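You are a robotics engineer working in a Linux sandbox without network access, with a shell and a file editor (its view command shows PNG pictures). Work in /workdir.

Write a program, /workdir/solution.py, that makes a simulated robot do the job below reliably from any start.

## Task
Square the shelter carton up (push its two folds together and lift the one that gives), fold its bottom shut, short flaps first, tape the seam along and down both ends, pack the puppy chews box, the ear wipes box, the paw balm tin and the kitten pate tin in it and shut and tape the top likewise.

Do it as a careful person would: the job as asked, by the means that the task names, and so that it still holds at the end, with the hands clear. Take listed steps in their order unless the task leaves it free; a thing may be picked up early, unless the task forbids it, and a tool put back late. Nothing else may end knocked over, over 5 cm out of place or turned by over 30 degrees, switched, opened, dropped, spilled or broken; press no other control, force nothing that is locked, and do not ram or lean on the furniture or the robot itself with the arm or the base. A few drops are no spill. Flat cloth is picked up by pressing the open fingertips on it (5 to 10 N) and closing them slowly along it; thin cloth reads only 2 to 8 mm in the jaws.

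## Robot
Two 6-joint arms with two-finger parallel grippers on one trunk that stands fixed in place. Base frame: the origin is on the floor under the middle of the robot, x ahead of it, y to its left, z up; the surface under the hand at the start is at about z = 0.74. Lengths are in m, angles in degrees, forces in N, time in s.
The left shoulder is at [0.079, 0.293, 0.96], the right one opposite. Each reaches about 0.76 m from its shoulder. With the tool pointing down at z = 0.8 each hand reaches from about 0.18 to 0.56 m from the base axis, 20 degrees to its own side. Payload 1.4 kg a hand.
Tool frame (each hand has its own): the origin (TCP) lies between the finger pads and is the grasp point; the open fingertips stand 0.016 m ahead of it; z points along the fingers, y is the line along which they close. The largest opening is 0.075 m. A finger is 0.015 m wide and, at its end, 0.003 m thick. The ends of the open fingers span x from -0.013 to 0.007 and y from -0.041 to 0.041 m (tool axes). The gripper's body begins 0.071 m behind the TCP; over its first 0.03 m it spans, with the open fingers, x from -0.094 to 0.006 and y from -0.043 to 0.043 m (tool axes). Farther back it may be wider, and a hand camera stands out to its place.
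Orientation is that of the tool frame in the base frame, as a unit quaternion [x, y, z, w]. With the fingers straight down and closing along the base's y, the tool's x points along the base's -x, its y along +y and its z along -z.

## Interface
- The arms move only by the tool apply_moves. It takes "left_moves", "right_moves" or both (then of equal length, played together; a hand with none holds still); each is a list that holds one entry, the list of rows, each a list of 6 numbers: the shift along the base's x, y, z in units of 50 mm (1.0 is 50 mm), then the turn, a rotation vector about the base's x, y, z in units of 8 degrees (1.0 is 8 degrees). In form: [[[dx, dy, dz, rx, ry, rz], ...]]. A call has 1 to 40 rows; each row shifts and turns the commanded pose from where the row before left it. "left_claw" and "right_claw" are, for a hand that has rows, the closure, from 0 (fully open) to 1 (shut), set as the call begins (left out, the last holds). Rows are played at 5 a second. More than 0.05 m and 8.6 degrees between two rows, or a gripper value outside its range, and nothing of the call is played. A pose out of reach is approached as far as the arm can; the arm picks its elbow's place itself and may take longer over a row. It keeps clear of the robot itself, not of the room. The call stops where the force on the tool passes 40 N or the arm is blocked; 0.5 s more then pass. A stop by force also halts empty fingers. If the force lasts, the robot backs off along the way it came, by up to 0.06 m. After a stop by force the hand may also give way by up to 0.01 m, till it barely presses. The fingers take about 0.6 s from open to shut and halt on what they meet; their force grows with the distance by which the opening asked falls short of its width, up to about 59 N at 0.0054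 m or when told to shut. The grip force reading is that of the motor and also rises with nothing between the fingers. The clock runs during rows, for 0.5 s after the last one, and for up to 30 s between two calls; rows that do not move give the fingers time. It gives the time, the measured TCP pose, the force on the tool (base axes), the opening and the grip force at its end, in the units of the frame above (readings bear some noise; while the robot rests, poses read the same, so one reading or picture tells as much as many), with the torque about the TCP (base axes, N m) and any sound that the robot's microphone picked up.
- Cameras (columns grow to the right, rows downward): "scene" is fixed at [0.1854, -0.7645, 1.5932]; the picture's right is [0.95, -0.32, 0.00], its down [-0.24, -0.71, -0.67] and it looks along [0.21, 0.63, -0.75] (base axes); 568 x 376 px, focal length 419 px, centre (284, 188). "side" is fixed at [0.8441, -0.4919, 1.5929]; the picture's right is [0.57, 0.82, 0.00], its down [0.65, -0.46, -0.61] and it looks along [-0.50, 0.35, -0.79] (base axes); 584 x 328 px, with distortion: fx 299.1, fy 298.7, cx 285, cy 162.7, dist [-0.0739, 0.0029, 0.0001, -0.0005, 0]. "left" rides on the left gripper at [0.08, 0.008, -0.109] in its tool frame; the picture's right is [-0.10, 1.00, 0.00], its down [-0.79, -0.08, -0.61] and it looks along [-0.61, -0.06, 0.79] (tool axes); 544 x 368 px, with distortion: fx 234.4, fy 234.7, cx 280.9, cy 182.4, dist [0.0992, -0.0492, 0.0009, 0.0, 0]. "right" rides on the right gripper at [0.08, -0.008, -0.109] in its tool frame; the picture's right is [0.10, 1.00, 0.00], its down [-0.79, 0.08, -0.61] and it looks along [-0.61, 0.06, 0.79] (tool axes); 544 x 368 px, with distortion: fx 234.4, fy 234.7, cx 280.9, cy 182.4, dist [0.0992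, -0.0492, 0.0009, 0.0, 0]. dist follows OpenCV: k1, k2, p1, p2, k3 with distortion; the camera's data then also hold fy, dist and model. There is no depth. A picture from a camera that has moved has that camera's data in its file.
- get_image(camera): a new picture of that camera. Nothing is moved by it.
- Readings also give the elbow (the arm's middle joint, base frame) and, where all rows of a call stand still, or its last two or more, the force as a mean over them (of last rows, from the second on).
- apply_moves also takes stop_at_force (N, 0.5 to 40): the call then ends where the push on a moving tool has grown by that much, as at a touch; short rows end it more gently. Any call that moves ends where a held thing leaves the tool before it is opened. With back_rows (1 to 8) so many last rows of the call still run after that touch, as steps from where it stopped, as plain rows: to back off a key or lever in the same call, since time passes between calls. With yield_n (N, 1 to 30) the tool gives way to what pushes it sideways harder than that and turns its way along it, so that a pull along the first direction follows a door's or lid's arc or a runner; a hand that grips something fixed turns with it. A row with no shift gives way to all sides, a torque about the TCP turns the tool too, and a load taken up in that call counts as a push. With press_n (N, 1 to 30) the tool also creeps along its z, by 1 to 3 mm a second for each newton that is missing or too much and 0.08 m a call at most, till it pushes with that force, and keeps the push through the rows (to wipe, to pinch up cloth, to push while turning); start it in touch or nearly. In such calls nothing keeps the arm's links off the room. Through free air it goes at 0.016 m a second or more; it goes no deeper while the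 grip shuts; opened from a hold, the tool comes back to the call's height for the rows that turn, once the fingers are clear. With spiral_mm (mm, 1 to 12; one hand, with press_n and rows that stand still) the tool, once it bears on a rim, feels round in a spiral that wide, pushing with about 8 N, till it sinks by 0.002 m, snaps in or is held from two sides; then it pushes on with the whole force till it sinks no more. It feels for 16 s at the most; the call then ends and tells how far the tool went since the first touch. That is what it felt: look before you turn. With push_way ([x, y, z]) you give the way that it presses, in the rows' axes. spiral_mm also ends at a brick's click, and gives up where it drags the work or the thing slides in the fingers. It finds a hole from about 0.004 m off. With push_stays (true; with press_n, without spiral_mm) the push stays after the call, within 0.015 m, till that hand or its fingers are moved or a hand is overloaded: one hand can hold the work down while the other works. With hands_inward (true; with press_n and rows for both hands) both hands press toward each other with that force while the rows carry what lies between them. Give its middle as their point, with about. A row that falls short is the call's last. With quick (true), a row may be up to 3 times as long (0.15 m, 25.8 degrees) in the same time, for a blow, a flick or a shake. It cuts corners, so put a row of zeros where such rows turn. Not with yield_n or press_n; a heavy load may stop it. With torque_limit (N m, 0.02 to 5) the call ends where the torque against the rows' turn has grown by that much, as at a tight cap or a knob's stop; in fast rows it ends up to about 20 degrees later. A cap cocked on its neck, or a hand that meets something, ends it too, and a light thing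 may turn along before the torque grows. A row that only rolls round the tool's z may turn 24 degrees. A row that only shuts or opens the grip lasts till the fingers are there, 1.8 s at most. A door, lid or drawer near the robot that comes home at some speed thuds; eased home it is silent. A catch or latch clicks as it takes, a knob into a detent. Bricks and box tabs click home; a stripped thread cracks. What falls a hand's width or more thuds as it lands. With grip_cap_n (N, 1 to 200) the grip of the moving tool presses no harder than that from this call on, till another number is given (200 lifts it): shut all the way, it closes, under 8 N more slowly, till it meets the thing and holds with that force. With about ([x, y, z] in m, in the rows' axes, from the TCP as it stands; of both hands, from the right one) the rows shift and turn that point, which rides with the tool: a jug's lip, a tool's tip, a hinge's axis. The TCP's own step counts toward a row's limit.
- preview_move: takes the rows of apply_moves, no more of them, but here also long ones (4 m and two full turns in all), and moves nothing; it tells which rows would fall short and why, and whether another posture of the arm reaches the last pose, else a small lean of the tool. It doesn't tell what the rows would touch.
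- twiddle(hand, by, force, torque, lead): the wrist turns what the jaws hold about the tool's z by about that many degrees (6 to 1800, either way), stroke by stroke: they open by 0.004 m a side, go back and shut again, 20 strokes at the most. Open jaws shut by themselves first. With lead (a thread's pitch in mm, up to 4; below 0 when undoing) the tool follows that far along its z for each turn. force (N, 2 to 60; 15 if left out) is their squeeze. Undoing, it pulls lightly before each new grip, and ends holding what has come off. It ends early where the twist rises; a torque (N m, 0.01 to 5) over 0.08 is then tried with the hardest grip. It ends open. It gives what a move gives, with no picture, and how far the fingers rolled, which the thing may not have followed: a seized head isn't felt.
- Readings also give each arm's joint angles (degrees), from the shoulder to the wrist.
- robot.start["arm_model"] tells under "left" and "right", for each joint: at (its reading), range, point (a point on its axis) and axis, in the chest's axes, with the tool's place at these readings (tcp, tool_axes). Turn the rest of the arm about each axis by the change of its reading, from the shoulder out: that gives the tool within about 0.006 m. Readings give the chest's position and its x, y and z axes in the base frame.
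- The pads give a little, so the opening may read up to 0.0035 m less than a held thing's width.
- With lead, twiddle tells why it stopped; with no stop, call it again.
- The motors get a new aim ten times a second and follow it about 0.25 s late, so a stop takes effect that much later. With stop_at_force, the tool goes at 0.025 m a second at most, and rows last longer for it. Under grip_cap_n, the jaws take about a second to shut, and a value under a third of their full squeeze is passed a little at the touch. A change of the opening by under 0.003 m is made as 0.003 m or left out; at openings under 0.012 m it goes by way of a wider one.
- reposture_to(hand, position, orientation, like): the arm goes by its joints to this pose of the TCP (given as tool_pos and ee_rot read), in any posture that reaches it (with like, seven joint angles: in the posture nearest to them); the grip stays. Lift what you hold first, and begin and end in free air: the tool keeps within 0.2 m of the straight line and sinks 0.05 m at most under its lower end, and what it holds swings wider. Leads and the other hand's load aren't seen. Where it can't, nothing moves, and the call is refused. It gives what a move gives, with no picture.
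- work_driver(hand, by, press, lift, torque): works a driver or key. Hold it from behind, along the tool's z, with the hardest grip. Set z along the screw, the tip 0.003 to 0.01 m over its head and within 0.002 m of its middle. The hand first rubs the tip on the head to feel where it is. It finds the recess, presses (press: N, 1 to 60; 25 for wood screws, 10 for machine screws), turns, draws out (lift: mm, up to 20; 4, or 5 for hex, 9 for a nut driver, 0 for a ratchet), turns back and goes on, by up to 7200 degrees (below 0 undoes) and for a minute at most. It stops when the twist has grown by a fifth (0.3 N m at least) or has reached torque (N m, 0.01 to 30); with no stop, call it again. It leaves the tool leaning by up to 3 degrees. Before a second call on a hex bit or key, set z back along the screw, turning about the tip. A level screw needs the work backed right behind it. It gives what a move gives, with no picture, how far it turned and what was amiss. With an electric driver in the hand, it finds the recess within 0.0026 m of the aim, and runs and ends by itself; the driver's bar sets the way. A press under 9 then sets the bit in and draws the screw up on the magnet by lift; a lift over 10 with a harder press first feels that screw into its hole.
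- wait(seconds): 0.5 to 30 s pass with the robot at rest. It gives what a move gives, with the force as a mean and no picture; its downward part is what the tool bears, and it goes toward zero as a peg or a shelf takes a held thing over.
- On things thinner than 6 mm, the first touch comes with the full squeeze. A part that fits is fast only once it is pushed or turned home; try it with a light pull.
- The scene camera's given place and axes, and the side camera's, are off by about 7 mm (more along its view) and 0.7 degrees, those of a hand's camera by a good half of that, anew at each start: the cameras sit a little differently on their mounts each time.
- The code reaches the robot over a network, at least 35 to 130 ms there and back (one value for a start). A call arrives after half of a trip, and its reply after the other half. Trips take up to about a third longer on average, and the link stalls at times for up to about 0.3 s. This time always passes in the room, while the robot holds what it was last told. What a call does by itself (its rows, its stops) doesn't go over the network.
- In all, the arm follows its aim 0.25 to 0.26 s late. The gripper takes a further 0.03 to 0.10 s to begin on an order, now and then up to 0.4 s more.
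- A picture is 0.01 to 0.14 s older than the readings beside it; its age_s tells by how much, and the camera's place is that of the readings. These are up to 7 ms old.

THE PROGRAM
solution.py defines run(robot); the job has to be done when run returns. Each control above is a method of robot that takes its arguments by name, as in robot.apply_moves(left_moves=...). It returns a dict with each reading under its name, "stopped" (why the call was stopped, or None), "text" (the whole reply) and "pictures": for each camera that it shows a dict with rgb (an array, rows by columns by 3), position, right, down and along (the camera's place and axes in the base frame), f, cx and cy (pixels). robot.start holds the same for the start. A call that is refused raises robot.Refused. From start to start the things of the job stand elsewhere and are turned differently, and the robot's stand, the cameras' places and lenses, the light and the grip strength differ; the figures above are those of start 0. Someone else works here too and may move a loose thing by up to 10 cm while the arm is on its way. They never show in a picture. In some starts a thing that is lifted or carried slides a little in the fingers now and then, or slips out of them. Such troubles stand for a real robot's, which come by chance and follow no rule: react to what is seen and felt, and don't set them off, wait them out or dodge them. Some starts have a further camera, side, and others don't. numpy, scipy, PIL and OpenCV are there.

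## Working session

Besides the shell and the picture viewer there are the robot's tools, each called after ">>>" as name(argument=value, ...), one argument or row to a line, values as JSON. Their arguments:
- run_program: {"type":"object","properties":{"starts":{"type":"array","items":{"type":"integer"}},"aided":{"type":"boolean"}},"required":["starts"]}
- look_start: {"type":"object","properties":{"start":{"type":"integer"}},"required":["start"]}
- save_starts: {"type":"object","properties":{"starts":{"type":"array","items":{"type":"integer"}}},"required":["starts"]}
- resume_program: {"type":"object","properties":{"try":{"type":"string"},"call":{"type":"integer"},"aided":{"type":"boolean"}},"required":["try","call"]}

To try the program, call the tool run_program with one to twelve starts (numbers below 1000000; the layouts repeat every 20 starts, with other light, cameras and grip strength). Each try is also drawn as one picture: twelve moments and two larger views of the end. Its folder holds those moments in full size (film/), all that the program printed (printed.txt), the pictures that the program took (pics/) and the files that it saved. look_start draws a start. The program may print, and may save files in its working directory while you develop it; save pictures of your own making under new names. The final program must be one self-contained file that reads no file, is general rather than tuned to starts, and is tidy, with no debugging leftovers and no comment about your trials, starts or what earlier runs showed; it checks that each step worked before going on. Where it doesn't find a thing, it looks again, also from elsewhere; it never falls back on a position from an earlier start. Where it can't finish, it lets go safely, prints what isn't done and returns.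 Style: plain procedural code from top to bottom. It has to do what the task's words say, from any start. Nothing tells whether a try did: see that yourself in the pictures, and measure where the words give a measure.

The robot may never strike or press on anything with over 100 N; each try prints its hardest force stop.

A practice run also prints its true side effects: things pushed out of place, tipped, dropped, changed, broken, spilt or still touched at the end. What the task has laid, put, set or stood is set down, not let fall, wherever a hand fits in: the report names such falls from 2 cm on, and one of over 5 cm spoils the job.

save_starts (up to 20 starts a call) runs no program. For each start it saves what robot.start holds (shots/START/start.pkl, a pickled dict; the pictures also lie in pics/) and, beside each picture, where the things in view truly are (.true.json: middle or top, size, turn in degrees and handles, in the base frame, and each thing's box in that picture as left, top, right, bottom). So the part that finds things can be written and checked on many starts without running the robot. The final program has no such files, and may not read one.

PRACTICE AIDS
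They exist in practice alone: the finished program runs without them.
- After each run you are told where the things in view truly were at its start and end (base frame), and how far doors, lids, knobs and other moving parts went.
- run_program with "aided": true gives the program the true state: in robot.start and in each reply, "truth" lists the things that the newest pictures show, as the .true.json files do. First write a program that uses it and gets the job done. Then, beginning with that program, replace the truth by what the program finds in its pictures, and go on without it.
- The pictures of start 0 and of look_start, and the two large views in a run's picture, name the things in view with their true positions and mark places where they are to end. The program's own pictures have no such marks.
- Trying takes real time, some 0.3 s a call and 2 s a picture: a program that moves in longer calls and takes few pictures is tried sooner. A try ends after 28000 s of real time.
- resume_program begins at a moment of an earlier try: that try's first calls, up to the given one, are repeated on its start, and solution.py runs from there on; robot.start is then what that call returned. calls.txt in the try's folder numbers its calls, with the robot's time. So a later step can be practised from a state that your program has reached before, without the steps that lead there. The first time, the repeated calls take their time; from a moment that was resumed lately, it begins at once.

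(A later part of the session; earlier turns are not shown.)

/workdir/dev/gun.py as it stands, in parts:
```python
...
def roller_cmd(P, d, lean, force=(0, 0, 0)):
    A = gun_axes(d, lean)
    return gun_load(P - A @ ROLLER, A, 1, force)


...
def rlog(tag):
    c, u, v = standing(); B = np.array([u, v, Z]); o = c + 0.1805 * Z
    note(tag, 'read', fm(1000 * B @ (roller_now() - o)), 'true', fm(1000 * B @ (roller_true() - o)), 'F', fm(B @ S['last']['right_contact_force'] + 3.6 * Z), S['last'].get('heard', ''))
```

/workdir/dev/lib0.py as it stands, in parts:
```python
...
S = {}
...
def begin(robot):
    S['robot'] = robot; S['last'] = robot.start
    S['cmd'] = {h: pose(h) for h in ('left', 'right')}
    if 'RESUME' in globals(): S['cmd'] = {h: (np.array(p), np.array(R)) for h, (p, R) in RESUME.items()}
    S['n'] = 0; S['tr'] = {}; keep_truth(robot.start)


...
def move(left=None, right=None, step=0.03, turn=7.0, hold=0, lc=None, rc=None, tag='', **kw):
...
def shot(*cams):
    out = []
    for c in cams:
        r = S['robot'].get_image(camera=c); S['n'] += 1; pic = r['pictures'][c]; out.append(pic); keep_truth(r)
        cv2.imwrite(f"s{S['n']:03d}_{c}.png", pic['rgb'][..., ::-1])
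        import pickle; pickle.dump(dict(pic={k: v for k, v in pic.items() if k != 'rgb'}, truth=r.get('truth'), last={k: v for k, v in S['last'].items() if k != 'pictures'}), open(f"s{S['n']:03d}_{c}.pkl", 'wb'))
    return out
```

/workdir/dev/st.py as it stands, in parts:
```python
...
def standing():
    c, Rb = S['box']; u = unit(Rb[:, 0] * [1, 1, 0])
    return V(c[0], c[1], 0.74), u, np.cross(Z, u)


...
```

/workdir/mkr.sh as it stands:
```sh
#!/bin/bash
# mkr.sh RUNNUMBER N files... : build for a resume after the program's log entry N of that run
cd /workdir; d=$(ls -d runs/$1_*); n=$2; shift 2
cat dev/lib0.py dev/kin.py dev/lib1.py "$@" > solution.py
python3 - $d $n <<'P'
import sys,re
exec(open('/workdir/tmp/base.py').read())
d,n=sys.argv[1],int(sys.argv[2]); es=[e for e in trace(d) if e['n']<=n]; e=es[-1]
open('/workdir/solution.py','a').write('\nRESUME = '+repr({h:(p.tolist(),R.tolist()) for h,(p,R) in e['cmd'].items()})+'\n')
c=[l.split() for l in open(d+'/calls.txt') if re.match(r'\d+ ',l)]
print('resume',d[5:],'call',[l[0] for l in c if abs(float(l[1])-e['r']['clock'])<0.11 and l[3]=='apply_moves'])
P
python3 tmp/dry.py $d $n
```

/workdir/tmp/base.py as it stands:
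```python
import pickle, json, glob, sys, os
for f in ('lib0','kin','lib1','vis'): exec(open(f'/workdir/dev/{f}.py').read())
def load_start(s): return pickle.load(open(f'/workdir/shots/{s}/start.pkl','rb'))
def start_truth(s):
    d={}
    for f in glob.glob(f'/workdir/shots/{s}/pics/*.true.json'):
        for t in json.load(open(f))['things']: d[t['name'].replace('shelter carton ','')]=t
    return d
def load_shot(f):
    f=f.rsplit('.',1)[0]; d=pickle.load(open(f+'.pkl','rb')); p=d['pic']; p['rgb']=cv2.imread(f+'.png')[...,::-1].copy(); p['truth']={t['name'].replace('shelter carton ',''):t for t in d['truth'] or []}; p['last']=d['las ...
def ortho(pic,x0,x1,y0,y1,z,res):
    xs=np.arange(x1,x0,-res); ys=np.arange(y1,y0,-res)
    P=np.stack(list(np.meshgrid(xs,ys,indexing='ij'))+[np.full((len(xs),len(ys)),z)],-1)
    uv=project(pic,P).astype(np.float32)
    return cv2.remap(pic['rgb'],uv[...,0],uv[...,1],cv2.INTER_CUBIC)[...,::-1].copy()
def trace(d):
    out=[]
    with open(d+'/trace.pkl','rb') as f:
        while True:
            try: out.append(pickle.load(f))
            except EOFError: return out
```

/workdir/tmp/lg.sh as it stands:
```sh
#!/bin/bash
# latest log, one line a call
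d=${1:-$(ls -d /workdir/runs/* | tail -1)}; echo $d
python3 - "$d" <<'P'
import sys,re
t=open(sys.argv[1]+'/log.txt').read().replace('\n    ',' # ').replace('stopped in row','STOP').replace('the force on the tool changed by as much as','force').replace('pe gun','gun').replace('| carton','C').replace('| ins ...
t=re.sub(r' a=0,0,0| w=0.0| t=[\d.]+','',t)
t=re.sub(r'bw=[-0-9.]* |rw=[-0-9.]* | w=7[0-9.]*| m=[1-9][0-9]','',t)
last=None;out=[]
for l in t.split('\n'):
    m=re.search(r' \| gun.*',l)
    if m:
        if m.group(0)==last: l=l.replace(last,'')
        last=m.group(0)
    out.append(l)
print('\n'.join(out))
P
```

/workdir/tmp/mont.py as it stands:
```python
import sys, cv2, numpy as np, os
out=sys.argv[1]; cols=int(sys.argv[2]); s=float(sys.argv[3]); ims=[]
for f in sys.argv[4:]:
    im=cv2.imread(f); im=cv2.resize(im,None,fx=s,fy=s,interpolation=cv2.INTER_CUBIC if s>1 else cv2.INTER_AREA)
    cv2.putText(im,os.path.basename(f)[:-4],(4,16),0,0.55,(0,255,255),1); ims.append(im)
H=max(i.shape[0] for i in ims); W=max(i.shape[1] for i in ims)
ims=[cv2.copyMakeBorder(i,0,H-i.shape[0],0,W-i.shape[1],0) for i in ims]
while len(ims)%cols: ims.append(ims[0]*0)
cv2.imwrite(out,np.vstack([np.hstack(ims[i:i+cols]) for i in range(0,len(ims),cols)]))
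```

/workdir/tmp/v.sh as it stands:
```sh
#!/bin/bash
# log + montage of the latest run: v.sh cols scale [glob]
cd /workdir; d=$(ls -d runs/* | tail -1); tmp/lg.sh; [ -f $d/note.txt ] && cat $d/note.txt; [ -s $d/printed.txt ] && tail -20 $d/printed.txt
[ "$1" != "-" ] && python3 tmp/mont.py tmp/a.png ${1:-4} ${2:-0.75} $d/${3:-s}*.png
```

>>> resume_program(
  try="047_start13",
  call=120,
  aided=true,
)

```text
start 13: the program ran to its end; ended at 279 s after 25 calls; force stops 0; side effects: shelter gun is still touched; picture: runs/048_start13/film.png
truly, at the start (base frame, m): shelter carton middle [0.405, -0.136, 0.742], turned -86.0 degrees; puppy chews box middle [0.353, 0.031, 0.757], turned -100.0 degrees; shelter carton inside top [0.361, -0.139, 0.818], turned -86.0 degrees; ear wipes box middle [0.434, 0.219, 0.753], turned -98.0 degrees; paw balm tin middle [0.369, 0.136, 0.755], turned 14.0 degrees; kitten pate tin middle [0.464, 0.13, 0.757], turned -68.0 degrees; shelter carton left bottom flap middle [0.318, -0.107, 0.748], turned to 0.0 degrees (shut 90.0, open 0.0); shelter carton front bottom flap middle [0.317, -0.142, 0.742], turned to 0.0 degrees (shut 90.0, open 0.0); shelter carton left wall middle [0.403, -0.101, 0.748], turned to 2.0 degrees (shut 90.0, open 0.0); keeper cap middle [0.291, 0.468, 0.749], turned -93.0 degrees; treat tube middle [0.278, 0.326, 0.781], turned -83.0 degrees; shelter carton back bottom flap middle [0.327, -0.292, 0.751], turned to 0.0 degrees (shut 90.0, open 0.0); shelter carton left top flap middle [0.487, -0.095, 0.748], turned to 0.0 degrees (shut 90.0, open 0.0); shelter carton front top flap middle [0.494, -0.13, 0.742], turned to 0.0 degrees (shut 90.0, open 0.0); treat tube middle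 [0.388, 0.329, 0.781], turned -80.0 degrees; shelter carton back wall middle [0.415, -0.286, 0.751], turned to 178.0 degrees (shut 90.0, open 0.0)
truly, at the end (base frame, m): shelter carton middle [0.282, -0.162, 0.866], turned -88.0 degrees; puppy chews box middle [0.353, 0.031, 0.757], turned -100.0 degrees; shelter carton inside top [0.359, -0.159, 0.911], turned -88.0 degrees; ear wipes box middle [0.434, 0.219, 0.753], turned -98.0 degrees; paw balm tin middle [0.369, 0.136, 0.755], turned 14.0 degrees; kitten pate tin middle [0.464, 0.13, 0.757], turned -68.0 degrees; shelter carton left wall middle [0.354, -0.048, 0.866], turned to 89.7 degrees (shut 90.0, open 0.0); red tape gun middle [0.347, 0.017, 1.119], turned -55.0 degrees; shelter carton left bottom flap middle [0.356, -0.086, 0.913], turned to 89.9 degrees (shut 90.0, open 0.0); shelter carton left top flap middle [0.354, -0.047, 0.782], turned to -0.0 degrees (shut 90.0, open 0.0); shelter carton front bottom flap middle [0.32, -0.161, 0.917], turned to 90.2 degrees (shut 90.0, open 0.0); shelter carton back bottom flap middle [0.398, -0.158, 0.917], turned to 89.5 degrees (shut 90.0, open 0.0); shelter carton front top flap middle [0.282, -0.162, 0.778], turned to -0.2 degrees (shut 90.0, open 0.0); shelter carton back wall middle [0.436, -0.156, 0.866], turned to 90.3 degrees (shut 90.0, open 0.0); shelter carton right bottom flap middle [0.362, -0.233, 0.913], turned to 89.9 degrees (shut 90.0, open 0.0); shelter carton back top flap middle [0.435, -0.156, 0.778], turned to 1.4 degrees (shut 90.0, open 0.0)
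truly, parts that move: shelter carton left bottom flap turns from 90 (shut) to 0 (open) degrees: 0 at the start, 0 to 156 on the way, 89.9 at the end; shelter carton front bottom flap turns from 90 (shut) to 0 (open) degrees: 0 at the start, -5.7 to 90.3 on the way, 90.2 at the end; shelter carton left wall turns from 90 (shut) to 0 (open) degrees: 2 at the start, 2 to 135 on the way, 89.7 at the end; shelter carton back bottom flap turns from 90 (shut) to 0 (open) degrees: 0 at the start, -6.2 to 89.6 on the way, 89.5 at the end; shelter carton left top flap turns from 90 (shut) to 0 (open) degrees: 0 at the start, 0 to 0 on the way, -0 at the end; shelter carton front top flap turns from 90 (shut) to 0 (open) degrees: 0 at the start, -0.7 to 0.7 on the way, -0.2 at the end; shelter carton back wall turns from 90 (shut) to 0 (open) degrees: 178 at the start, 45 to 178 on the way, 90.3 at the end; shelter carton right wall turns from 90 (shut) to 0 (open) degrees: 2 at the start, 2 to 135 on the way, 89.7 at the end
```

```bash
cd /workdir && tmp/v.sh 4 0.75 | cut -c1-260
```

```text
/workdir/runs/048_start13
[3] pre  | l 287,54,888 e=-1,0,1 a=0,1,0 F=2,-1,0 m=7 # bb=90 bt=2 fb=90 lb=90 rb=90 th=89.7 C 359,-151,866 y-89 p-90 r-0 | gun 354,-108,1078 y-75 92
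[4] brace  | l 290,-22,888 e=1,4,-1 a=1,0,1 F=0,2,0 # bb=90 bt=2 fb=90 lb=90 rb=90 th=89.7 C 360,-152,866 y-88 p-90 r-0
[7] [-0.08   0.012 10.     2.     7.   ]  | r 356,-55,1125 e=3,-2,2 a=0,-1,0 F=-2,-3,2 w=21.8 # !! heard: rip # bb=90 bt=2 fb=90 lb=90 rb=90 th=89.7 C 360,-152,866 y-88 p-90 r-0 | gun 353,-77,1078 y-75 92
[8] [-0.095  0.012 10.     2.     6.   ]  | r 352,-39,1116 e=-2,-2,-8 a=0,2,1 F=0,2,-4 w=21.8 # bb=90 bt=2 fb=90 lb=90 rb=90 th=89.7 C 359,-154,866 y-88 p-90 r-0 | gun 347,-61,1068 y-92 89
[10] [-0.18   0.012  5.     2.     0.   ]  | r 355,30,1127 e=-3,-1,-11 a=-1,2,2 F=0,-1,-4 w=21.8 # !! heard: snap # bb=90 fb=90 lb=90 rb=90 th=89.7 C 359,-154,865 y-88 p-90 r-0 | gun 350,14,1075 y-52 92
[13] [-0.184 -0.007  0.     1.932  0.518]  | r 354,16,1106 e=-4,-2,-13 a=-1,2,1 F=0,0,-3 w=21.8 # bb=90 fb=90 lb=90 rb=90 th=89.7 C 359,-154,865 y-88 p-90 r-0 | gun 348,5,1052 y59 91
[14] [-0.18  -0.025  0.     1.732  1.   ]  | r 353,11,1086 e=-4,-2,-12 a=-1,2,1 F=0,1,-3 w=21.8 # bb=90 fb=90 lb=90 rb=90 th=89.7 C 359,-154,865 y-88 p-90 r-0 | gun 348,-1,1033 y60 91
[15] [-0.175 -0.036  0.     1.532  1.286]  | r 353,5,1074 e=-4,-1,-13 a=-1,2,1 F=1,2,-4 w=21.8 # bb=90 fb=90 lb=90 rb=90 th=89.7 C 359,-154,865 y-88 p-90 r-0 | gun 347,-7,1020 y50 91
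[16] [-0.17  -0.043  0.     1.364  1.463]  | r 353,-2,1066 e=-4,-2,-12 a=-1,2,1 F=1,2,-4 w=21.8 # bb=90 fb=90 lb=90 rb=90 th=89.7 C 359,-154,865 y-88 p-90 r-0 | gun 347,-16,1013 y14 91
[17] [-0.164 -0.05   0.     1.176  1.618]  | r 353,-6,1061 e=-4,0,-10 a=-1,2,1 F=0,1,-2 w=21.8 # bb=90 fb=90 lb=90 rb=90 th=89.7 C 359,-154,865 y-88 p-90 r-0 | gun 348,-19,1008 y35 91
[18] [-0.158 -0.055  0.     0.97   1.749]  | r 356,-9,1061 e=-1,6,-3 a=2,1,1 F=-1,2,-2 w=21.8 # bb=90 fb=90 lb=90 rb=90 th=89.7 C 359,-154,865 y-88 p-90 r-0 | gun 351,-20,1008 y56 92
[19] [-0.151 -0.06   0.     0.749  1.854]  | r 359,-12,1061 e=2,11,2 a=5,0,1 F=0,4,3 w=21.8 # bb=90 bt=2 fb=90 lb=90 rb=90 th=89.7 C 359,-154,865 y-88 p-90 r-0 | gun 355,-21,1009 y57 93
[22] [-0.21  0.06  0.    0.    0.  ]  | r 353,31,1172 e=-4,-1,-10 a=-1,3,2 F=0,-2,-6 w=21.8 # bb=90 fb=90 lb=90 rb=90 th=89.7 C 359,-159,865 y-88 p-90 r-0 | gun 347,17,1119 y-55 91

[-0.08   0.012 10.     2.     7.   ] read -103,-1,10 true -99,-1,11 F 3,-2,6 rip
[-0.095  0.012 10.     2.     6.   ] read -121,-11,1 true -117,-11,1 F -2,0,0 
[-0.18   0.012  5.     2.     0.   ] read -210,2,13 true -206,0,11 F 1,0,-1 snap
[-0.184 -0.007  0.     1.932  0.518] read -211,0,-6 true -208,-2,-8 F 0,0,0 
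[-0.18  -0.025  0.     1.732  1.   ] read -204,-2,-26 true -200,-2,-28 F -1,1,1 
[-0.175 -0.036  0.     1.532  1.286] read -197,-2,-39 true -195,-5,-41 F -1,1,0 
[-0.17  -0.043  0.     1.364  1.463] read -186,-4,-46 true -183,-6,-49 F -2,1,0 
[-0.164 -0.05   0.     1.176  1.618] read -183,-3,-52 true -181,-3,-53 F -1,0,1 
[-0.158 -0.055  0.     0.97   1.749] read -187,3,-50 true -184,1,-52 F -2,-1,2 
[-0.151 -0.06   0.     0.749  1.854] read -189,10,-49 true -189,9,-48 F -4,0,7 
[-0.21  0.06  0.    0.    0.  ] read -219,0,58 true -218,-3,56 F 2,0,-2 
```

View /workdir/tmp/a.png

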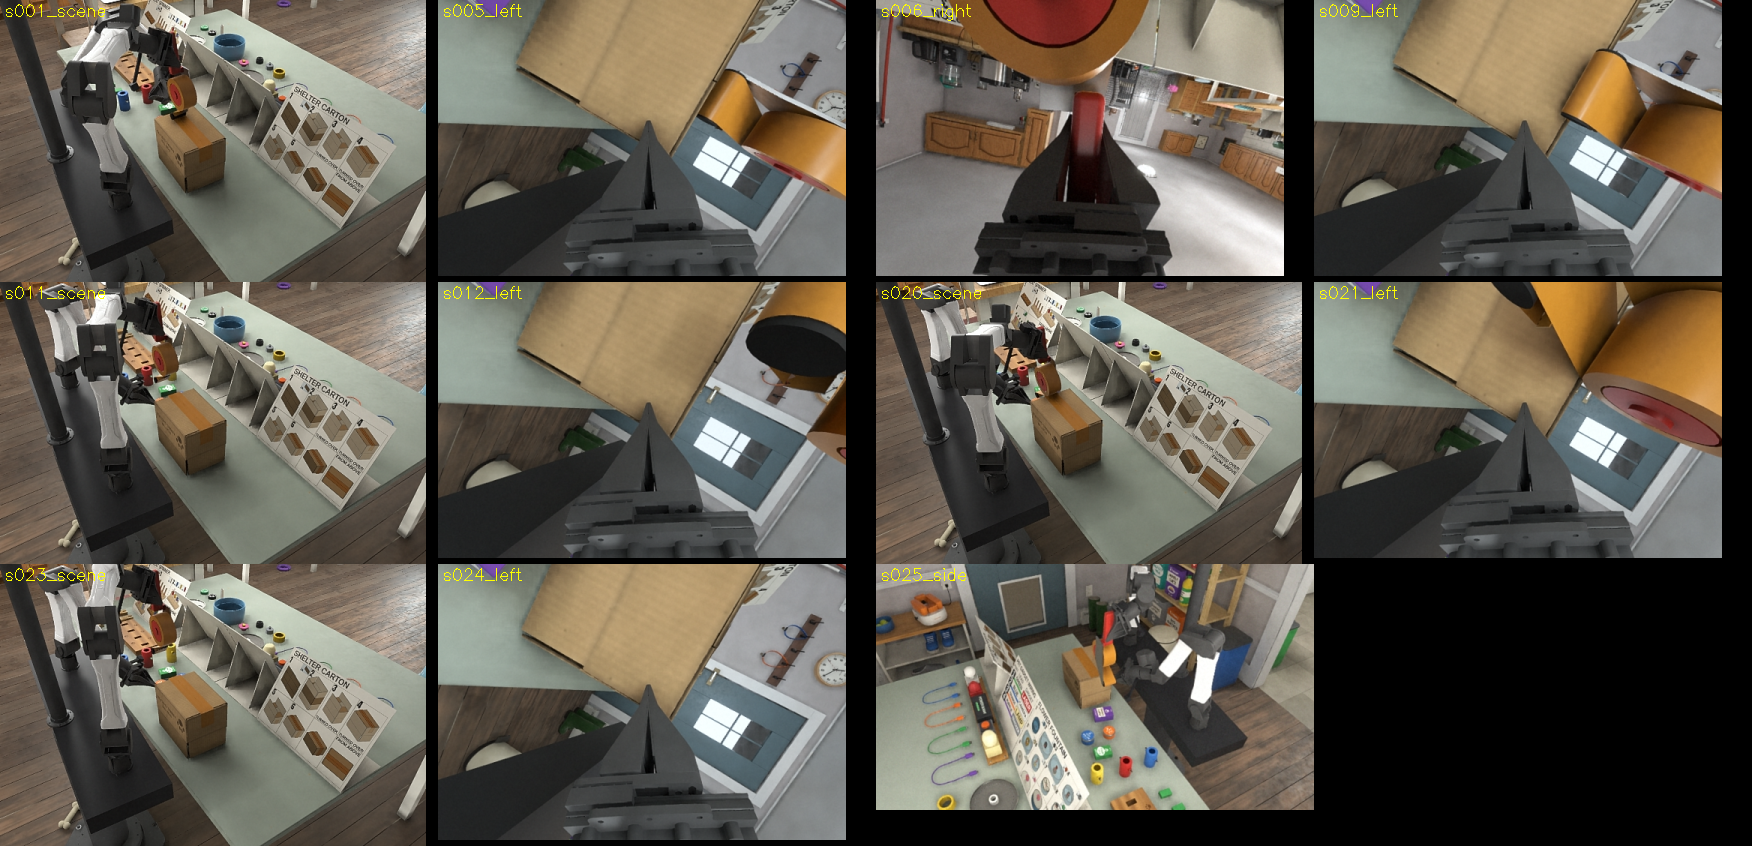

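```bash
cd /workdir && cat tmp/crop.py; python3 tmp/crop.py 190 110 320 270 4 runs/048_start13/s001_scene.png runs/048_start13/s011_scene.png runs/048_start13/s023_scene.png; ls runs/048_start13 runs/048_start13/film
```

```text
import sys,cv2,numpy as np,glob
d=sorted(glob.glob('/workdir/runs/*'))[-1]; x0,y0,x1,y1,k=map(float,sys.argv[1:6]); fs=[f for g in sys.argv[6:] for f in sorted(glob.glob(d+'/'+g+'*.png'))]
cv2.imwrite('/workdir/tmp/a.png',np.hstack([cv2.resize(cv2.imread(f)[int(y0):int(y1),int(x0):int(x1)],None,fx=k,fy=k,interpolation=cv2.INTER_LANCZOS4) for f in fs]))
runs/048_start13:
calls.txt
film
film.png
log.txt
note.txt
pics
printed.txt
s001_scene.pkl
s001_scene.png
s005_left.pkl
s005_left.png
s006_right.pkl
s006_right.png
s009_left.pkl
s009_left.png
s011_scene.pkl
s011_scene.png
s012_left.pkl
s012_left.png
s020_scene.pkl
s020_scene.png
s021_left.pkl
s021_left.png
s023_scene.pkl
s023_scene.png
s024_left.pkl
s024_left.png
s025_side.pkl
s025_side.png
solution.py
trace.pkl

runs/048_start13/film:
00_0s.png
01_21s.png
02_42s.png
03_63s.png
04_87s.png
05_109s.png
06_141s.png
07_167s.png
08_201s.png
09_236s.png
10_267s.png
11_279s.pngTraceback (most recent call last):
  File "/workdir/tmp/crop.py", line 3, in <module>
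    cv2.imwrite('/workdir/tmp/a.png',np.hstack([cv2.resize(cv2.imread(f)[int(y0):int(y1),int(x0):int(x1)],None,fx=k,fy=k,interpolation=cv2.INTER_LANCZOS4) for f in fs]))
                                     ~~~~~~~~~^^^^^^^^^^^^^^^^^^^^^^^^^^^^^^^^^^^^^^^^^^^^^^^^^^^^^^^^^^^^^^^^^^^^^^^^^^^^^^^^^^^^^^^^^^^^^^^^^^^^^^^^^^^^^^^^^^^^^^^^^^
    return _nx.concatenate(arrs, 1, dtype=dtype, casting=casting)
           ~~~~~~~~~~~~~~~^^^^^^^^^^^^^^^^^^^^^^^^^^^^^^^^^^^^^^^
ValueError: need at least one array to concatenate
```

View /workdir/tmp/b.png

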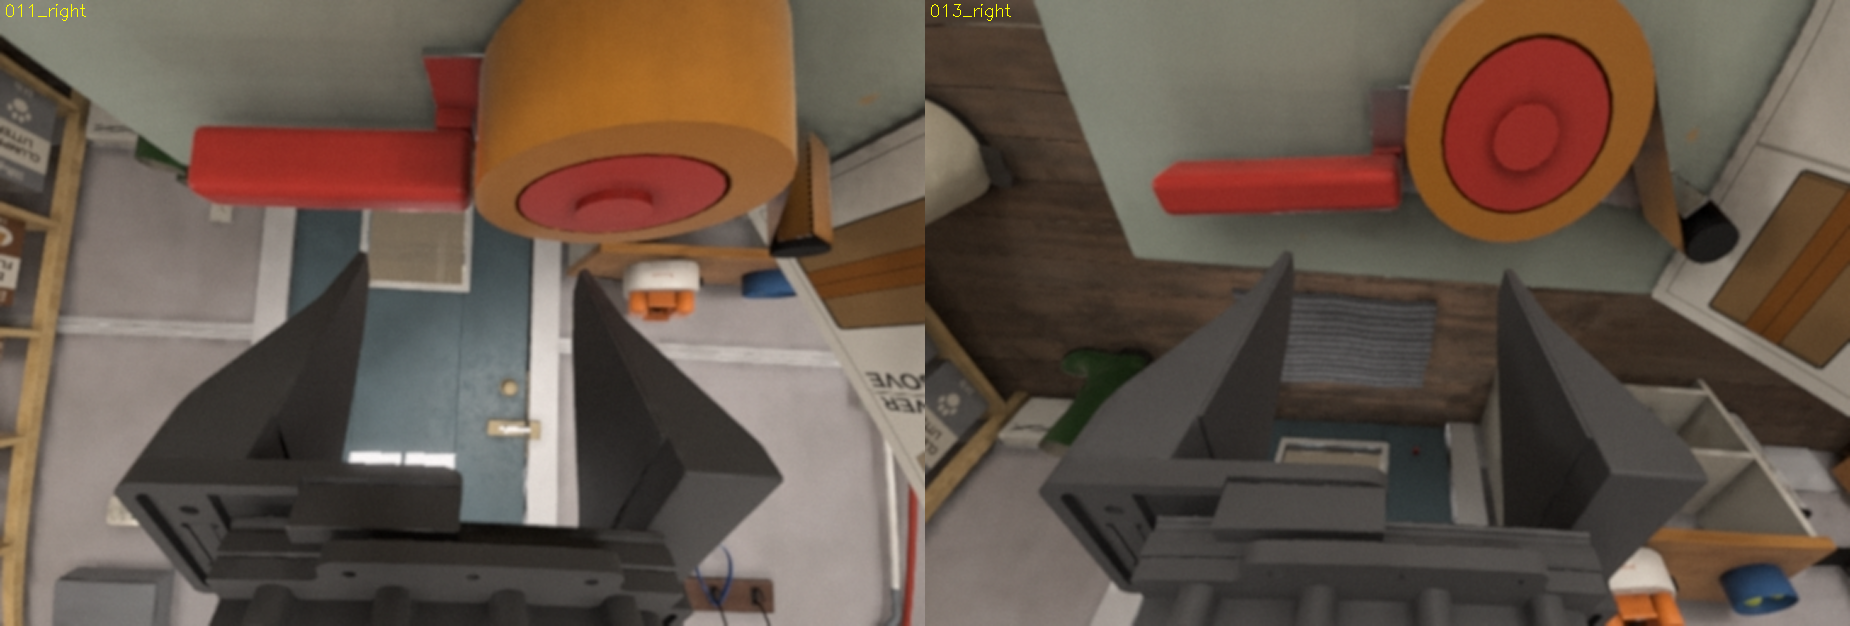

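```bash
cd /workdir && python3 tmp/crop.py 190 110 320 270 4 s001 s011 s023
```

```text
(no output)
```

View /workdir/tmp/a.png

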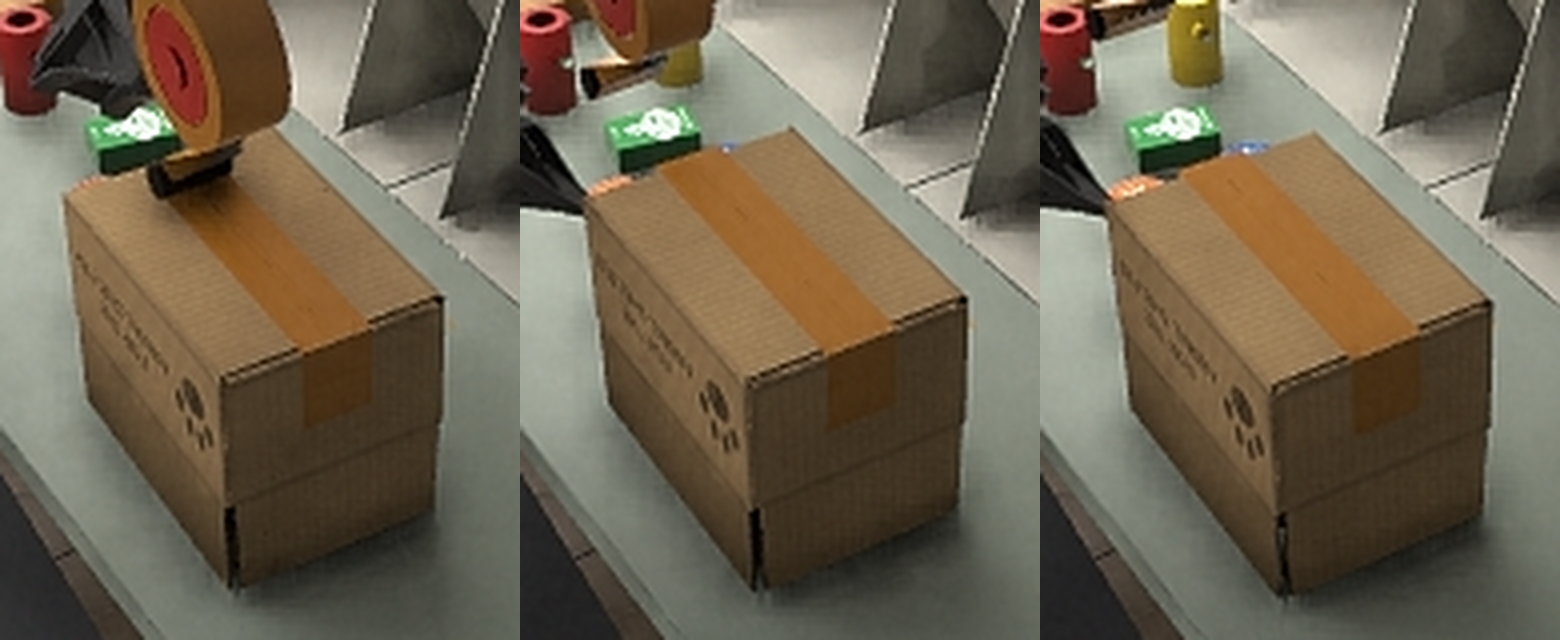

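```bash
cd /workdir && cat runs/044_start13/note.txt; echo; cat runs/046_start13/note.txt; tmp/lg.sh runs/046_start13 | tail -8 | cut -c1-230; ls runs/044_start13/*.png runs/046_start13/*.png
```

```text
-0.055 10,2,8
-0.001 5,28,10
0.06 -6,-12,-3
0.12 -4,-14,-3

(0.1255, -0.058, -5, 7, 0) read 121,9,-50 true 133,9,-49 F 5,0,-1 rip
(0.1255, -0.016, -5, 7, -1) read 120,13,-4 true 131,12,-2 F 5,-3,0 rip
(0.1255, np.float64(-0.013), -5, 6.5, -1) read 114,17,4 true 123,15,5 F 5,0,1 rip
(0.1255, np.float64(-0.01), -5, 6.5, -1) read 85,10,10 true 93,11,11 F 0,-1,-1 
(np.float64(0.08487186323360477), 0.012, -3, 2.5, 8) read 73,-11,8 true 80,-11,11 F 0,0,3 rip
(np.float64(0.05487186323360477), 0.012, 0, 2, 8) read 54,-8,9 true 61,-7,11 F 1,0,2 
(0.02, 0.012, 5, 2, 8) read 15,-7,9 true 20,-7,12 F 1,-1,1 rip
(-0.015, 0.012, 5, 2, 8) read -21,-6,9 true -16,-5,12 F -1,0,2 
[6] (0.1255, np.float64(-0.01), -5, 6.5, -1)  | r 365,-299,1115 e=2,-6,2 a=-3,-1,0 F=-1,0,-5 w=21.8 # bb=90 bt=2 fb=90 lb=90 rb=90 th=89.6 C 359,-151,866 y-89 p-90 r-0 | gun 365,-310,1064 y66 95
[8] (np.float64(0.08487186323360477), 0.012, -3, 2.5, 8)  | r 356,-265,1120 e=5,2,11 a=-1,-3,1 F=0,0,0 w=21.8 # !! heard: rip # bb=90 bt=2 fb=90 lb=90 rb=90 th=89.6 C 359,-151,865 y-89 p-90 r-0 | gun 352,-280,1071 y81 91
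[9] (np.float64(0.05487186323360477), 0.012, 0, 2, 8)  | r 357,-229,1123 e=6,-1,10 a=-1,-2,2 F=0,-2,-2 w=21.8 # bb=90 bt=2 fb=90 lb=90 rb=90 th=89.6 C 359,-151,865 y-89 p-90 r-0 | gun 354,-249,1075 y-71 91
[11] (0.02, 0.012, 5, 2, 8)  | r 356,-175,1124 e=3,0,7 a=-2,-1,2 F=-1,-1,-3 w=21.8 # !! heard: rip # bb=90 bt=2 fb=90 lb=90 rb=90 th=89.6 C 359,-151,865 y-89 p-90 r-0 | gun 353,-197,1078 y-78 91
[12] (-0.015, 0.012, 5, 2, 8)  | r 356,-140,1125 e=3,-1,6 a=-2,-1,2 F=0,1,-2 w=21.8 # bb=90 bt=2 fb=90 lb=90 rb=90 th=89.6 C 359,-151,865 y-89 p-90 r-0 | gun 353,-161,1078 y-77 91
[14] ease  | l 349,-49,934 e=-2,5,-8 a=2,1,0 F=-2,0,4 w=30.4 # bb=90 fb=90 lb=90 rb=90 th=89.6 C 358,-150,866 y-89 p-90 r-0 | gun 353,-161,1078 y-76 91
[15] leave  | l 341,122,997 e=-6,16,-15 a=5,2,1 F=1,0,1 w=30.4 # !! heard: snap, rip # bb=90 fb=90 lb=90 rb=90 th=89.6 C 357,-150,865 y-89 p-90 r-0

runs/044_start13/film.png
runs/044_start13/s001_scene.png
runs/044_start13/s002_side.png
runs/044_start13/s004_scene.png
runs/044_start13/s006_scene.png
runs/044_start13/s008_scene.png
runs/044_start13/s010_scene.png
runs/044_start13/s011_left.png
runs/044_start13/s012_side.png
runs/046_start13/film.png
runs/046_start13/s001_scene.png
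runs/046_start13/s002_side.png
runs/046_start13/s007_scene.png
runs/046_start13/s010_scene.png
runs/046_start13/s013_scene.png
runs/046_start13/s016_scene.png
runs/046_start13/s017_left.png
```

```bash
cd /workdir && cat > tmp/crop.py <<'E'
import sys,cv2,numpy as np,glob
d=sorted(glob.glob('/workdir/runs/*'))[-1]; x0,y0,x1,y1,k=map(float,sys.argv[1:6]); fs=[f for g in sys.argv[6:] for f in sorted(glob.glob(('/workdir/runs/'+g.replace('/','*/') if '/' in g else d+'/'+g)+'*.png'))]
cv2.imwrite('/workdir/tmp/a.png',np.hstack([cv2.resize(cv2.imread(f)[int(y0):int(y1),int(x0):int(x1)],None,fx=k,fy=k,interpolation=cv2.INTER_LANCZOS4) for f in fs]))
E
python3 tmp/crop.py 195 110 315 250 2.7 044/s006 044/s008 044/s010 046/s010 046/s013 046/s016; tmp/lg.sh runs/044_start13 | cut -c1-150; tail -12 runs/044_start13/solution.py
```

```text
runs/044_start13
[3] s=-0.055  | r 366,-334,1060 e=3,-14,0 a=-6,-1,-2 F=1,-3,-4 w=21.8 # bb=89 bt=2 fb=90 lb=90 rb=90 th=89.6 C 359,-151,866 y-89 p-90 r-0 | gun 365,-3
[5] s=-0.001  | r 364,-306,1117 e=0,-2,-3 a=-1,1,0 F=0,0,-5 w=21.8 # !! heard: rip # bb=89 bt=2 fb=90 lb=90 rb=90 th=89.6 C 359,-151,866 y-89 p-90 r-0
[7] s=0.06  | r 358,-236,1125 e=2,0,2 a=-2,0,2 F=0,-2,-3 w=21.8 # bb=89 bt=2 fb=90 lb=90 rb=90 th=89.6 C 359,-151,866 y-89 p-90 r-0 | gun 355,-261,107
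[9] s=0.12  | r 357,-176,1125 e=2,0,2 a=-2,0,2 F=1,0,-2 w=21.8 # bb=89 bt=2 fb=90 lb=90 rb=90 th=89.6 C 359,-151,866 y-89 p-90 r-0 | gun 354,-201,1080

        if s < 0: return c + (e + r) * u + (top + s) * Z, -f * u
        if s < 0.02: a = s / 0.02 * 90; n = cosd(a) * u + sind(a) * Z; return c + e * u + top * Z + r * n, -f * n
        return c + (e - s + 0.02) * u + (top + r) * Z, -f * Z
    def go(*seq, **kw):
        way = []
        for s, f, lean in seq:
            P, F = at(s, f); way.append(roller_cmd(P, -u, lean, F))
        move(right=way, step=0.006, tag=f's={s}', **kw); note(s, fm(1000 * (roller_now() - P)))
    go((-0.055, 0, -10), (-0.055, 4, -10), hold=3); shot('scene')
    go((-0.025, 4, -10), (-0.001, 4, -5)); shot('scene')
    go((0.007, 4, 0), (0.014, 4, 0), (0.02, 5, 0), (0.06, 5, 5)); shot('scene')
    go((0.12, 5, 5)); shot('scene', 'left', 'side')
```

View /workdir/tmp/a.png

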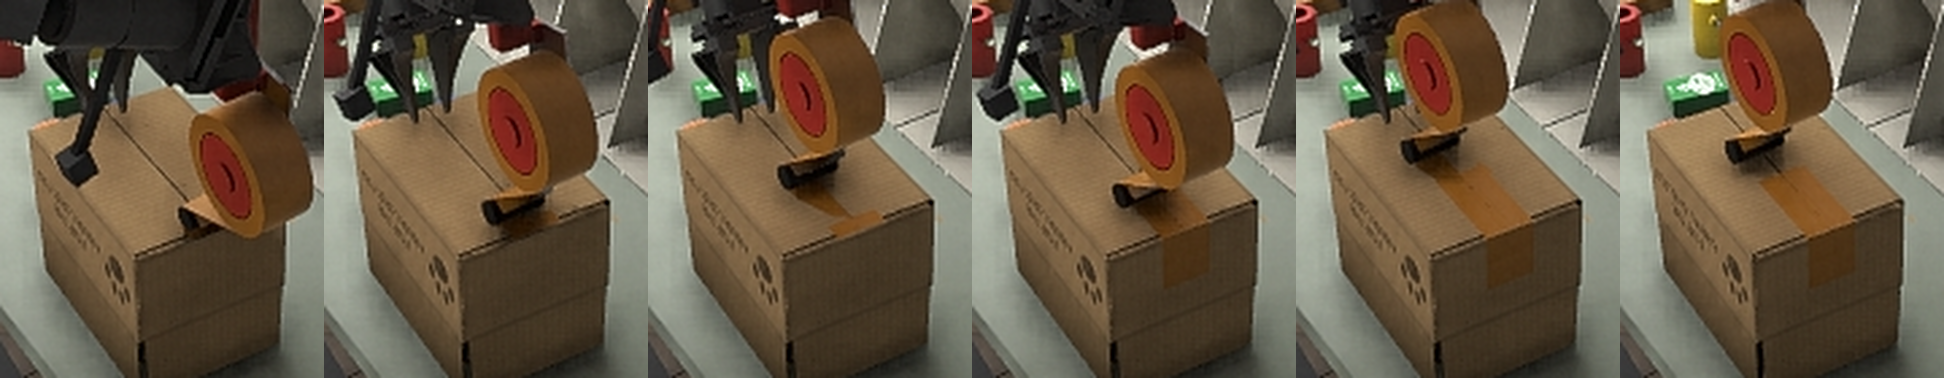

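```bash
cd /workdir && cat > dev/e24.py <<'E'

def run(robot):
    begin(robot)
    shot('scene')
    c, u, v = standing(); top = 0.1805; r = 0.012; e = 0.1135
    def go(*seq, b=0, **kw):
        move(right=[roller_cmd(c + a * u + b * v + (top + z) * Z, -u, lean, -fu * u - fz * Z) for a, z, lean, fu, fz in seq], step=kw.pop('step', 0.006), tag=str(np.round(seq[-1], 3)), **kw); rlog(np.round(seq[-1], 3))
        return 'snap' in str(S['last'].get('heard'))
    go((-0.095, r + 0.003, 10, 0.5, 0))
    for i, a in enumerate(np.arange(-0.105, -0.23, -0.012)):
        if go((a, r + 0.004, 10, 0.5, 0)): break
        if i in (3, 6): shot('left', 'scene')
    shot('left')
    if 'snap' not in str(S['last'].get('heard')):
        for z in np.arange(0, -0.1, -0.01):
            if go((-0.22, z, 10, 0.5, 0)): break
        shot('left')
    go((-0.2, 0.04, 5, 0, 0), (0.07, 0.04, 5, 0, 0), b=0.05, step=0.03)
    go((0.07, r, 5, 0, 0), (0.07, r, 5, 0, 7), (0.03, r, 5, 0.5, 7), b=0.05)
    for z in np.arange(0, 0.07, 0.007):
        if go((0.03, r + z, 5, 0, 0), b=0.05): break
    shot('scene')
    go((0.03, 0.04, 5, 0, 0), (0.07, 0.04, 5, 0, 0), b=-0.05, step=0.03)
    go((0.07, r, 5, 0, 0), (0.07, r, 5, 0, 7), (0.0, r, 5, 0.5, 7), b=-0.05)
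    for lean in range(-5, -50, -6):
        if go((0.0, r, lean, 0.5, 7), b=-0.05): break
    shot('scene')
E
./mkr.sh 048 7 dev/st.py dev/gun.py dev/e24.py
```

```text
resume 048_start13 call ['127']
dry end; min margin 20.0
```

>>> resume_program(
  try="048_start13",
  call=127,
  aided=true,
)

```text
start 13: the program ran to its end; ended at 312 s after 40 calls; force stops 0; side effects: shelter gun is still touched; picture: runs/049_start13/film.png
truly, at the start (base frame, m): shelter carton middle [0.405, -0.136, 0.742], turned -86.0 degrees; puppy chews box middle [0.353, 0.031, 0.757], turned -100.0 degrees; shelter carton inside top [0.361, -0.139, 0.818], turned -86.0 degrees; ear wipes box middle [0.434, 0.219, 0.753], turned -98.0 degrees; paw balm tin middle [0.369, 0.136, 0.755], turned 14.0 degrees; kitten pate tin middle [0.464, 0.13, 0.757], turned -68.0 degrees; shelter carton left bottom flap middle [0.318, -0.107, 0.748], turned to 0.0 degrees (shut 90.0, open 0.0); shelter carton front bottom flap middle [0.317, -0.142, 0.742], turned to 0.0 degrees (shut 90.0, open 0.0); shelter carton left wall middle [0.403, -0.101, 0.748], turned to 2.0 degrees (shut 90.0, open 0.0); keeper cap middle [0.291, 0.468, 0.749], turned -93.0 degrees; treat tube middle [0.278, 0.326, 0.781], turned -83.0 degrees; shelter carton back bottom flap middle [0.327, -0.292, 0.751], turned to 0.0 degrees (shut 90.0, open 0.0); shelter carton left top flap middle [0.487, -0.095, 0.748], turned to 0.0 degrees (shut 90.0, open 0.0); shelter carton front top flap middle [0.494, -0.13, 0.742], turned to 0.0 degrees (shut 90.0, open 0.0); treat tube middle [0.388, 0.329, 0.781], turned -80.0 degrees; shelter carton back wall middle [0.415, -0.286, 0.751], turned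 to 178.0 degrees (shut 90.0, open 0.0)
truly, at the end (base frame, m): shelter carton middle [0.282, -0.157, 0.866], turned -88.0 degrees; puppy chews box middle [0.353, 0.031, 0.757], turned -100.0 degrees; shelter carton inside top [0.358, -0.153, 0.911], turned -88.0 degrees; ear wipes box middle [0.434, 0.219, 0.753], turned -98.0 degrees; paw balm tin middle [0.369, 0.136, 0.755], turned 14.0 degrees; kitten pate tin middle [0.464, 0.13, 0.757], turned -68.0 degrees; shelter carton left wall middle [0.354, -0.042, 0.866], turned to 89.6 degrees (shut 90.0, open 0.0); red tape gun middle [0.315, -0.291, 1.006], turned 88.0 degrees; shelter carton left bottom flap middle [0.355, -0.08, 0.913], turned to 89.8 degrees (shut 90.0, open 0.0); shelter carton left top flap middle [0.354, -0.042, 0.782], turned to -0.0 degrees (shut 90.0, open 0.0); shelter carton front bottom flap middle [0.32, -0.155, 0.917], turned to 90.2 degrees (shut 90.0, open 0.0); shelter carton back bottom flap middle [0.397, -0.152, 0.917], turned to 89.5 degrees (shut 90.0, open 0.0); shelter carton right bottom flap middle [0.362, -0.227, 0.913], turned to 89.8 degrees (shut 90.0, open 0.0); shelter carton front top flap middle [0.282, -0.157, 0.778], turned to 0.1 degrees (shut 90.0, open 0.0); shelter carton back wall middle [0.435, -0.151, 0.867], turned to 90.4 degrees (shut 90.0, open 0.0); shelter carton right wall middle [0.363, -0.265, 0.866], turned to 89.6 degrees (shut 90.0, open 0.0)
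truly, parts that move: shelter carton left bottom flap turns from 90 (shut) to 0 (open) degrees: 0 at the start, 0 to 90 on the way, 89.8 at the end; shelter carton front bottom flap turns from 90 (shut) to 0 (open) degrees: 0 at the start, 0 to 90.3 on the way, 90.2 at the end; shelter carton left wall turns from 90 (shut) to 0 (open) degrees: 2 at the start, 2 to 89.7 on the way, 89.6 at the end; shelter carton back bottom flap turns from 90 (shut) to 0 (open) degrees: 0 at the start, 0 to 89.6 on the way, 89.5 at the end; shelter carton left top flap turns from 90 (shut) to 0 (open) degrees: 0 at the start, 0 to 0 on the way, -0 at the end; shelter carton front top flap turns from 90 (shut) to 0 (open) degrees: 0 at the start, -0.1 to 0.3 on the way, 0.1 at the end; shelter carton back wall turns from 90 (shut) to 0 (open) degrees: 178 at the start, 90.3 to 178 on the way, 90.4 at the end; shelter carton back top flap turns from 90 (shut) to 0 (open) degrees: 2.2 at the start, 1.2 to 2.2 on the way, 1.2 at the end
```

```bash
cd /workdir && d=$(ls -d runs/* | tail -1); sed 's/  */ /g' $d/note.txt; tmp/lg.sh | grep -o 'C [-0-9,]* y[-0-9]* p[-0-9]* r[-0-9]*' | uniq -c;  python3 tmp/mont.py tmp/a.png 4 0.75 $d/s*.png
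```

```text
[-0.095 0.015 10. 0.5 0. ] read -105,2,13 true -101,2,14 F 2,0,-1 
[-0.105 0.016 10. 0.5 0. ] read -113,0,14 true -109,-1,14 F 1,0,-2 
[-0.117 0.016 10. 0.5 0. ] read -126,0,13 true -121,0,14 F 2,-1,-2 
[-0.129 0.016 10. 0.5 0. ] read -139,-1,14 true -134,0,14 F 0,0,-1 
[-0.141 0.016 10. 0.5 0. ] read -151,0,14 true -148,-2,15 F 1,0,-1 
[-0.153 0.016 10. 0.5 0. ] read -162,0,14 true -158,-2,13 F 2,0,-2 
[-0.165 0.016 10. 0.5 0. ] read -175,0,13 true -172,-1,13 F 1,-1,-1 
[-0.177 0.016 10. 0.5 0. ] read -186,-1,13 true -183,-3,13 F 2,0,-3 
[-0.189 0.016 10. 0.5 0. ] read -200,0,13 true -195,-3,11 F 1,0,-2 
[-0.201 0.016 10. 0.5 0. ] read -212,0,14 true -209,-2,13 F 1,0,-1 snap
[0.07 0.04 5. 0. 0. ] read 70,48,37 true 75,48,39 F -1,1,1 
[0.03 0.012 5. 0.5 7. ] read 34,47,8 true 39,47,12 F 1,0,4 
[0.03 0.012 5. 0. 0. ] read 30,49,10 true 36,50,13 F 0,0,0 
[0.03 0.019 5. 0. 0. ] read 31,48,17 true 35,47,20 F 0,-1,-3 
[0.03 0.026 5. 0. 0. ] read 30,49,24 true 35,50,26 F 0,-1,-1 
[0.03 0.033 5. 0. 0. ] read 31,49,31 true 34,47,34 F 1,0,-2 
[0.03 0.04 5. 0. 0. ] read 31,49,38 true 34,47,41 F 0,-1,-1 
[0.03 0.047 5. 0. 0. ] read 31,49,45 true 34,49,48 F 0,-1,-1 
[0.03 0.054 5. 0. 0. ] read 30,50,52 true 34,50,55 F -1,-1,-2 
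[0.03 0.061 5. 0. 0. ] read 30,49,59 true 34,50,61 F 0,-1,-1 
[0.03 0.068 5. 0. 0. ] read 31,50,66 true 34,50,68 F 1,0,-2 
[0.03 0.075 5. 0. 0. ] read 31,50,73 true 34,50,76 F 0,-1,-1 
[0.07 0.04 5. 0. 0. ] read 69,-51,38 true 74,-51,41 F 0,0,-1 
[0. 0.012 5. 0.5 7. ] read 2,-51,9 true 5,-52,12 F 1,0,7 
[ 0. 0.012 -5. 0.5 7. ] read 0,-52,8 true 3,-52,10 F 0,0,6 
[ 0. 0.012 -11. 0.5 7. ] read 1,-53,7 true 5,-53,9 F 0,0,7 
[ 0. 0.012 -17. 0.5 7. ] read 1,-54,7 true 4,-52,9 F 0,1,7 
[ 0. 0.012 -23. 0.5 7. ] read 0,-54,5 true 3,-52,9 F 1,0,6 
[ 0. 0.012 -29. 0.5 7. ] read 0,-55,6 true 4,-55,8 F 0,-1,7 
[ 0. 0.012 -35. 0.5 7. ] read 0,-53,7 true 2,-52,8 F 2,-1,7 
[ 0. 0.012 -41. 0.5 7. ] read 0,-53,7 true 3,-52,6 F 1,1,8 
[ 0. 0.012 -47. 0.5 7. ] read 3,-44,13 true 6,-43,14 F -1,-1,12 
      8 C 359,-153,865 y-88 p-90 r-0
      2 C 359,-153,866 y-88 p-90 r-0
      1 C 359,-154,865 y-88 p-90 r-0
      5 C 359,-154,866 y-88 p-90 r-0
      6 C 359,-154,865 y-88 p-90 r-0
      2 C 359,-154,866 y-87 p-90 r-0
      5 C 359,-154,866 y-88 p-90 r-0
      2 C 359,-154,865 y-88 p-90 r-0
      1 C 359,-154,865 y-87 p-90 r-0
```

View /workdir/tmp/a.png

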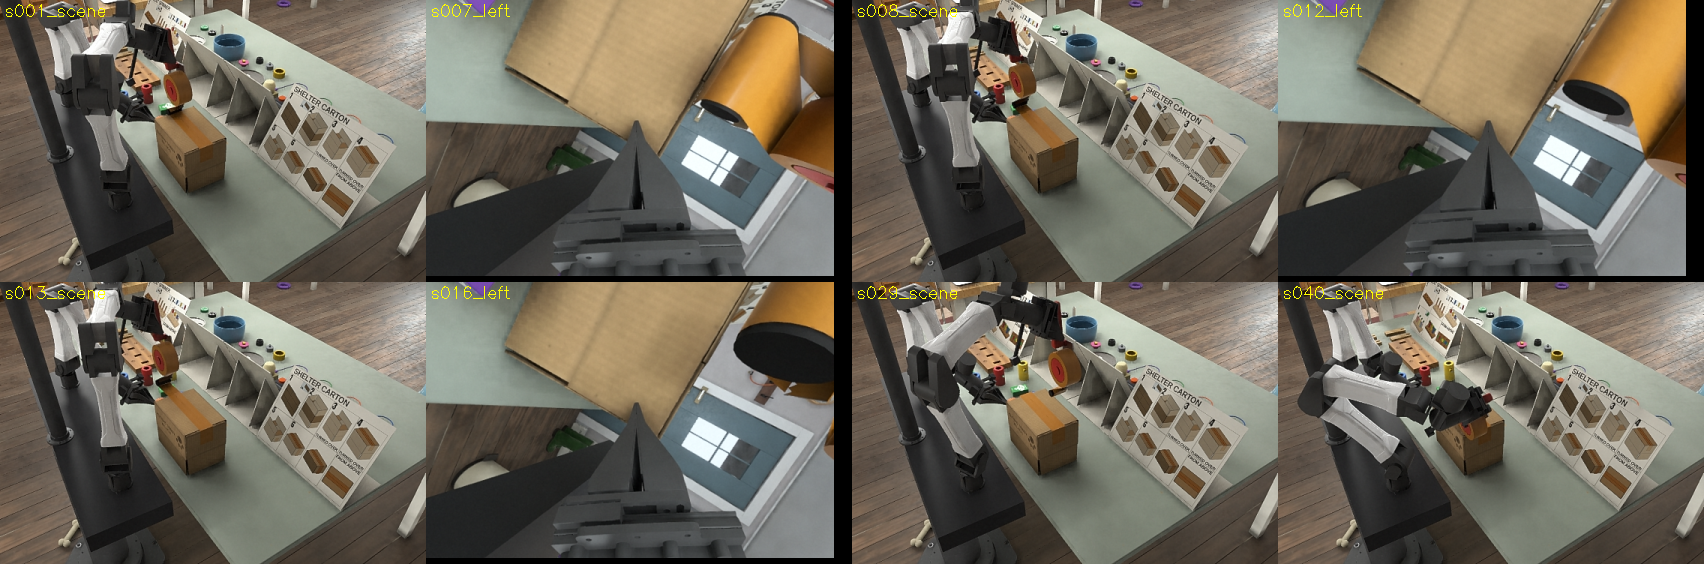

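```bash
cd /workdir
python3 tmp/mont.py tmp/a.png 2 1.5 runs/049_start13/s029_scene.png runs/048_start13/s025_side.png shots/3/pics/000_scene.png shots/7/pics/000_scene.png
```

```text
(no output)
```

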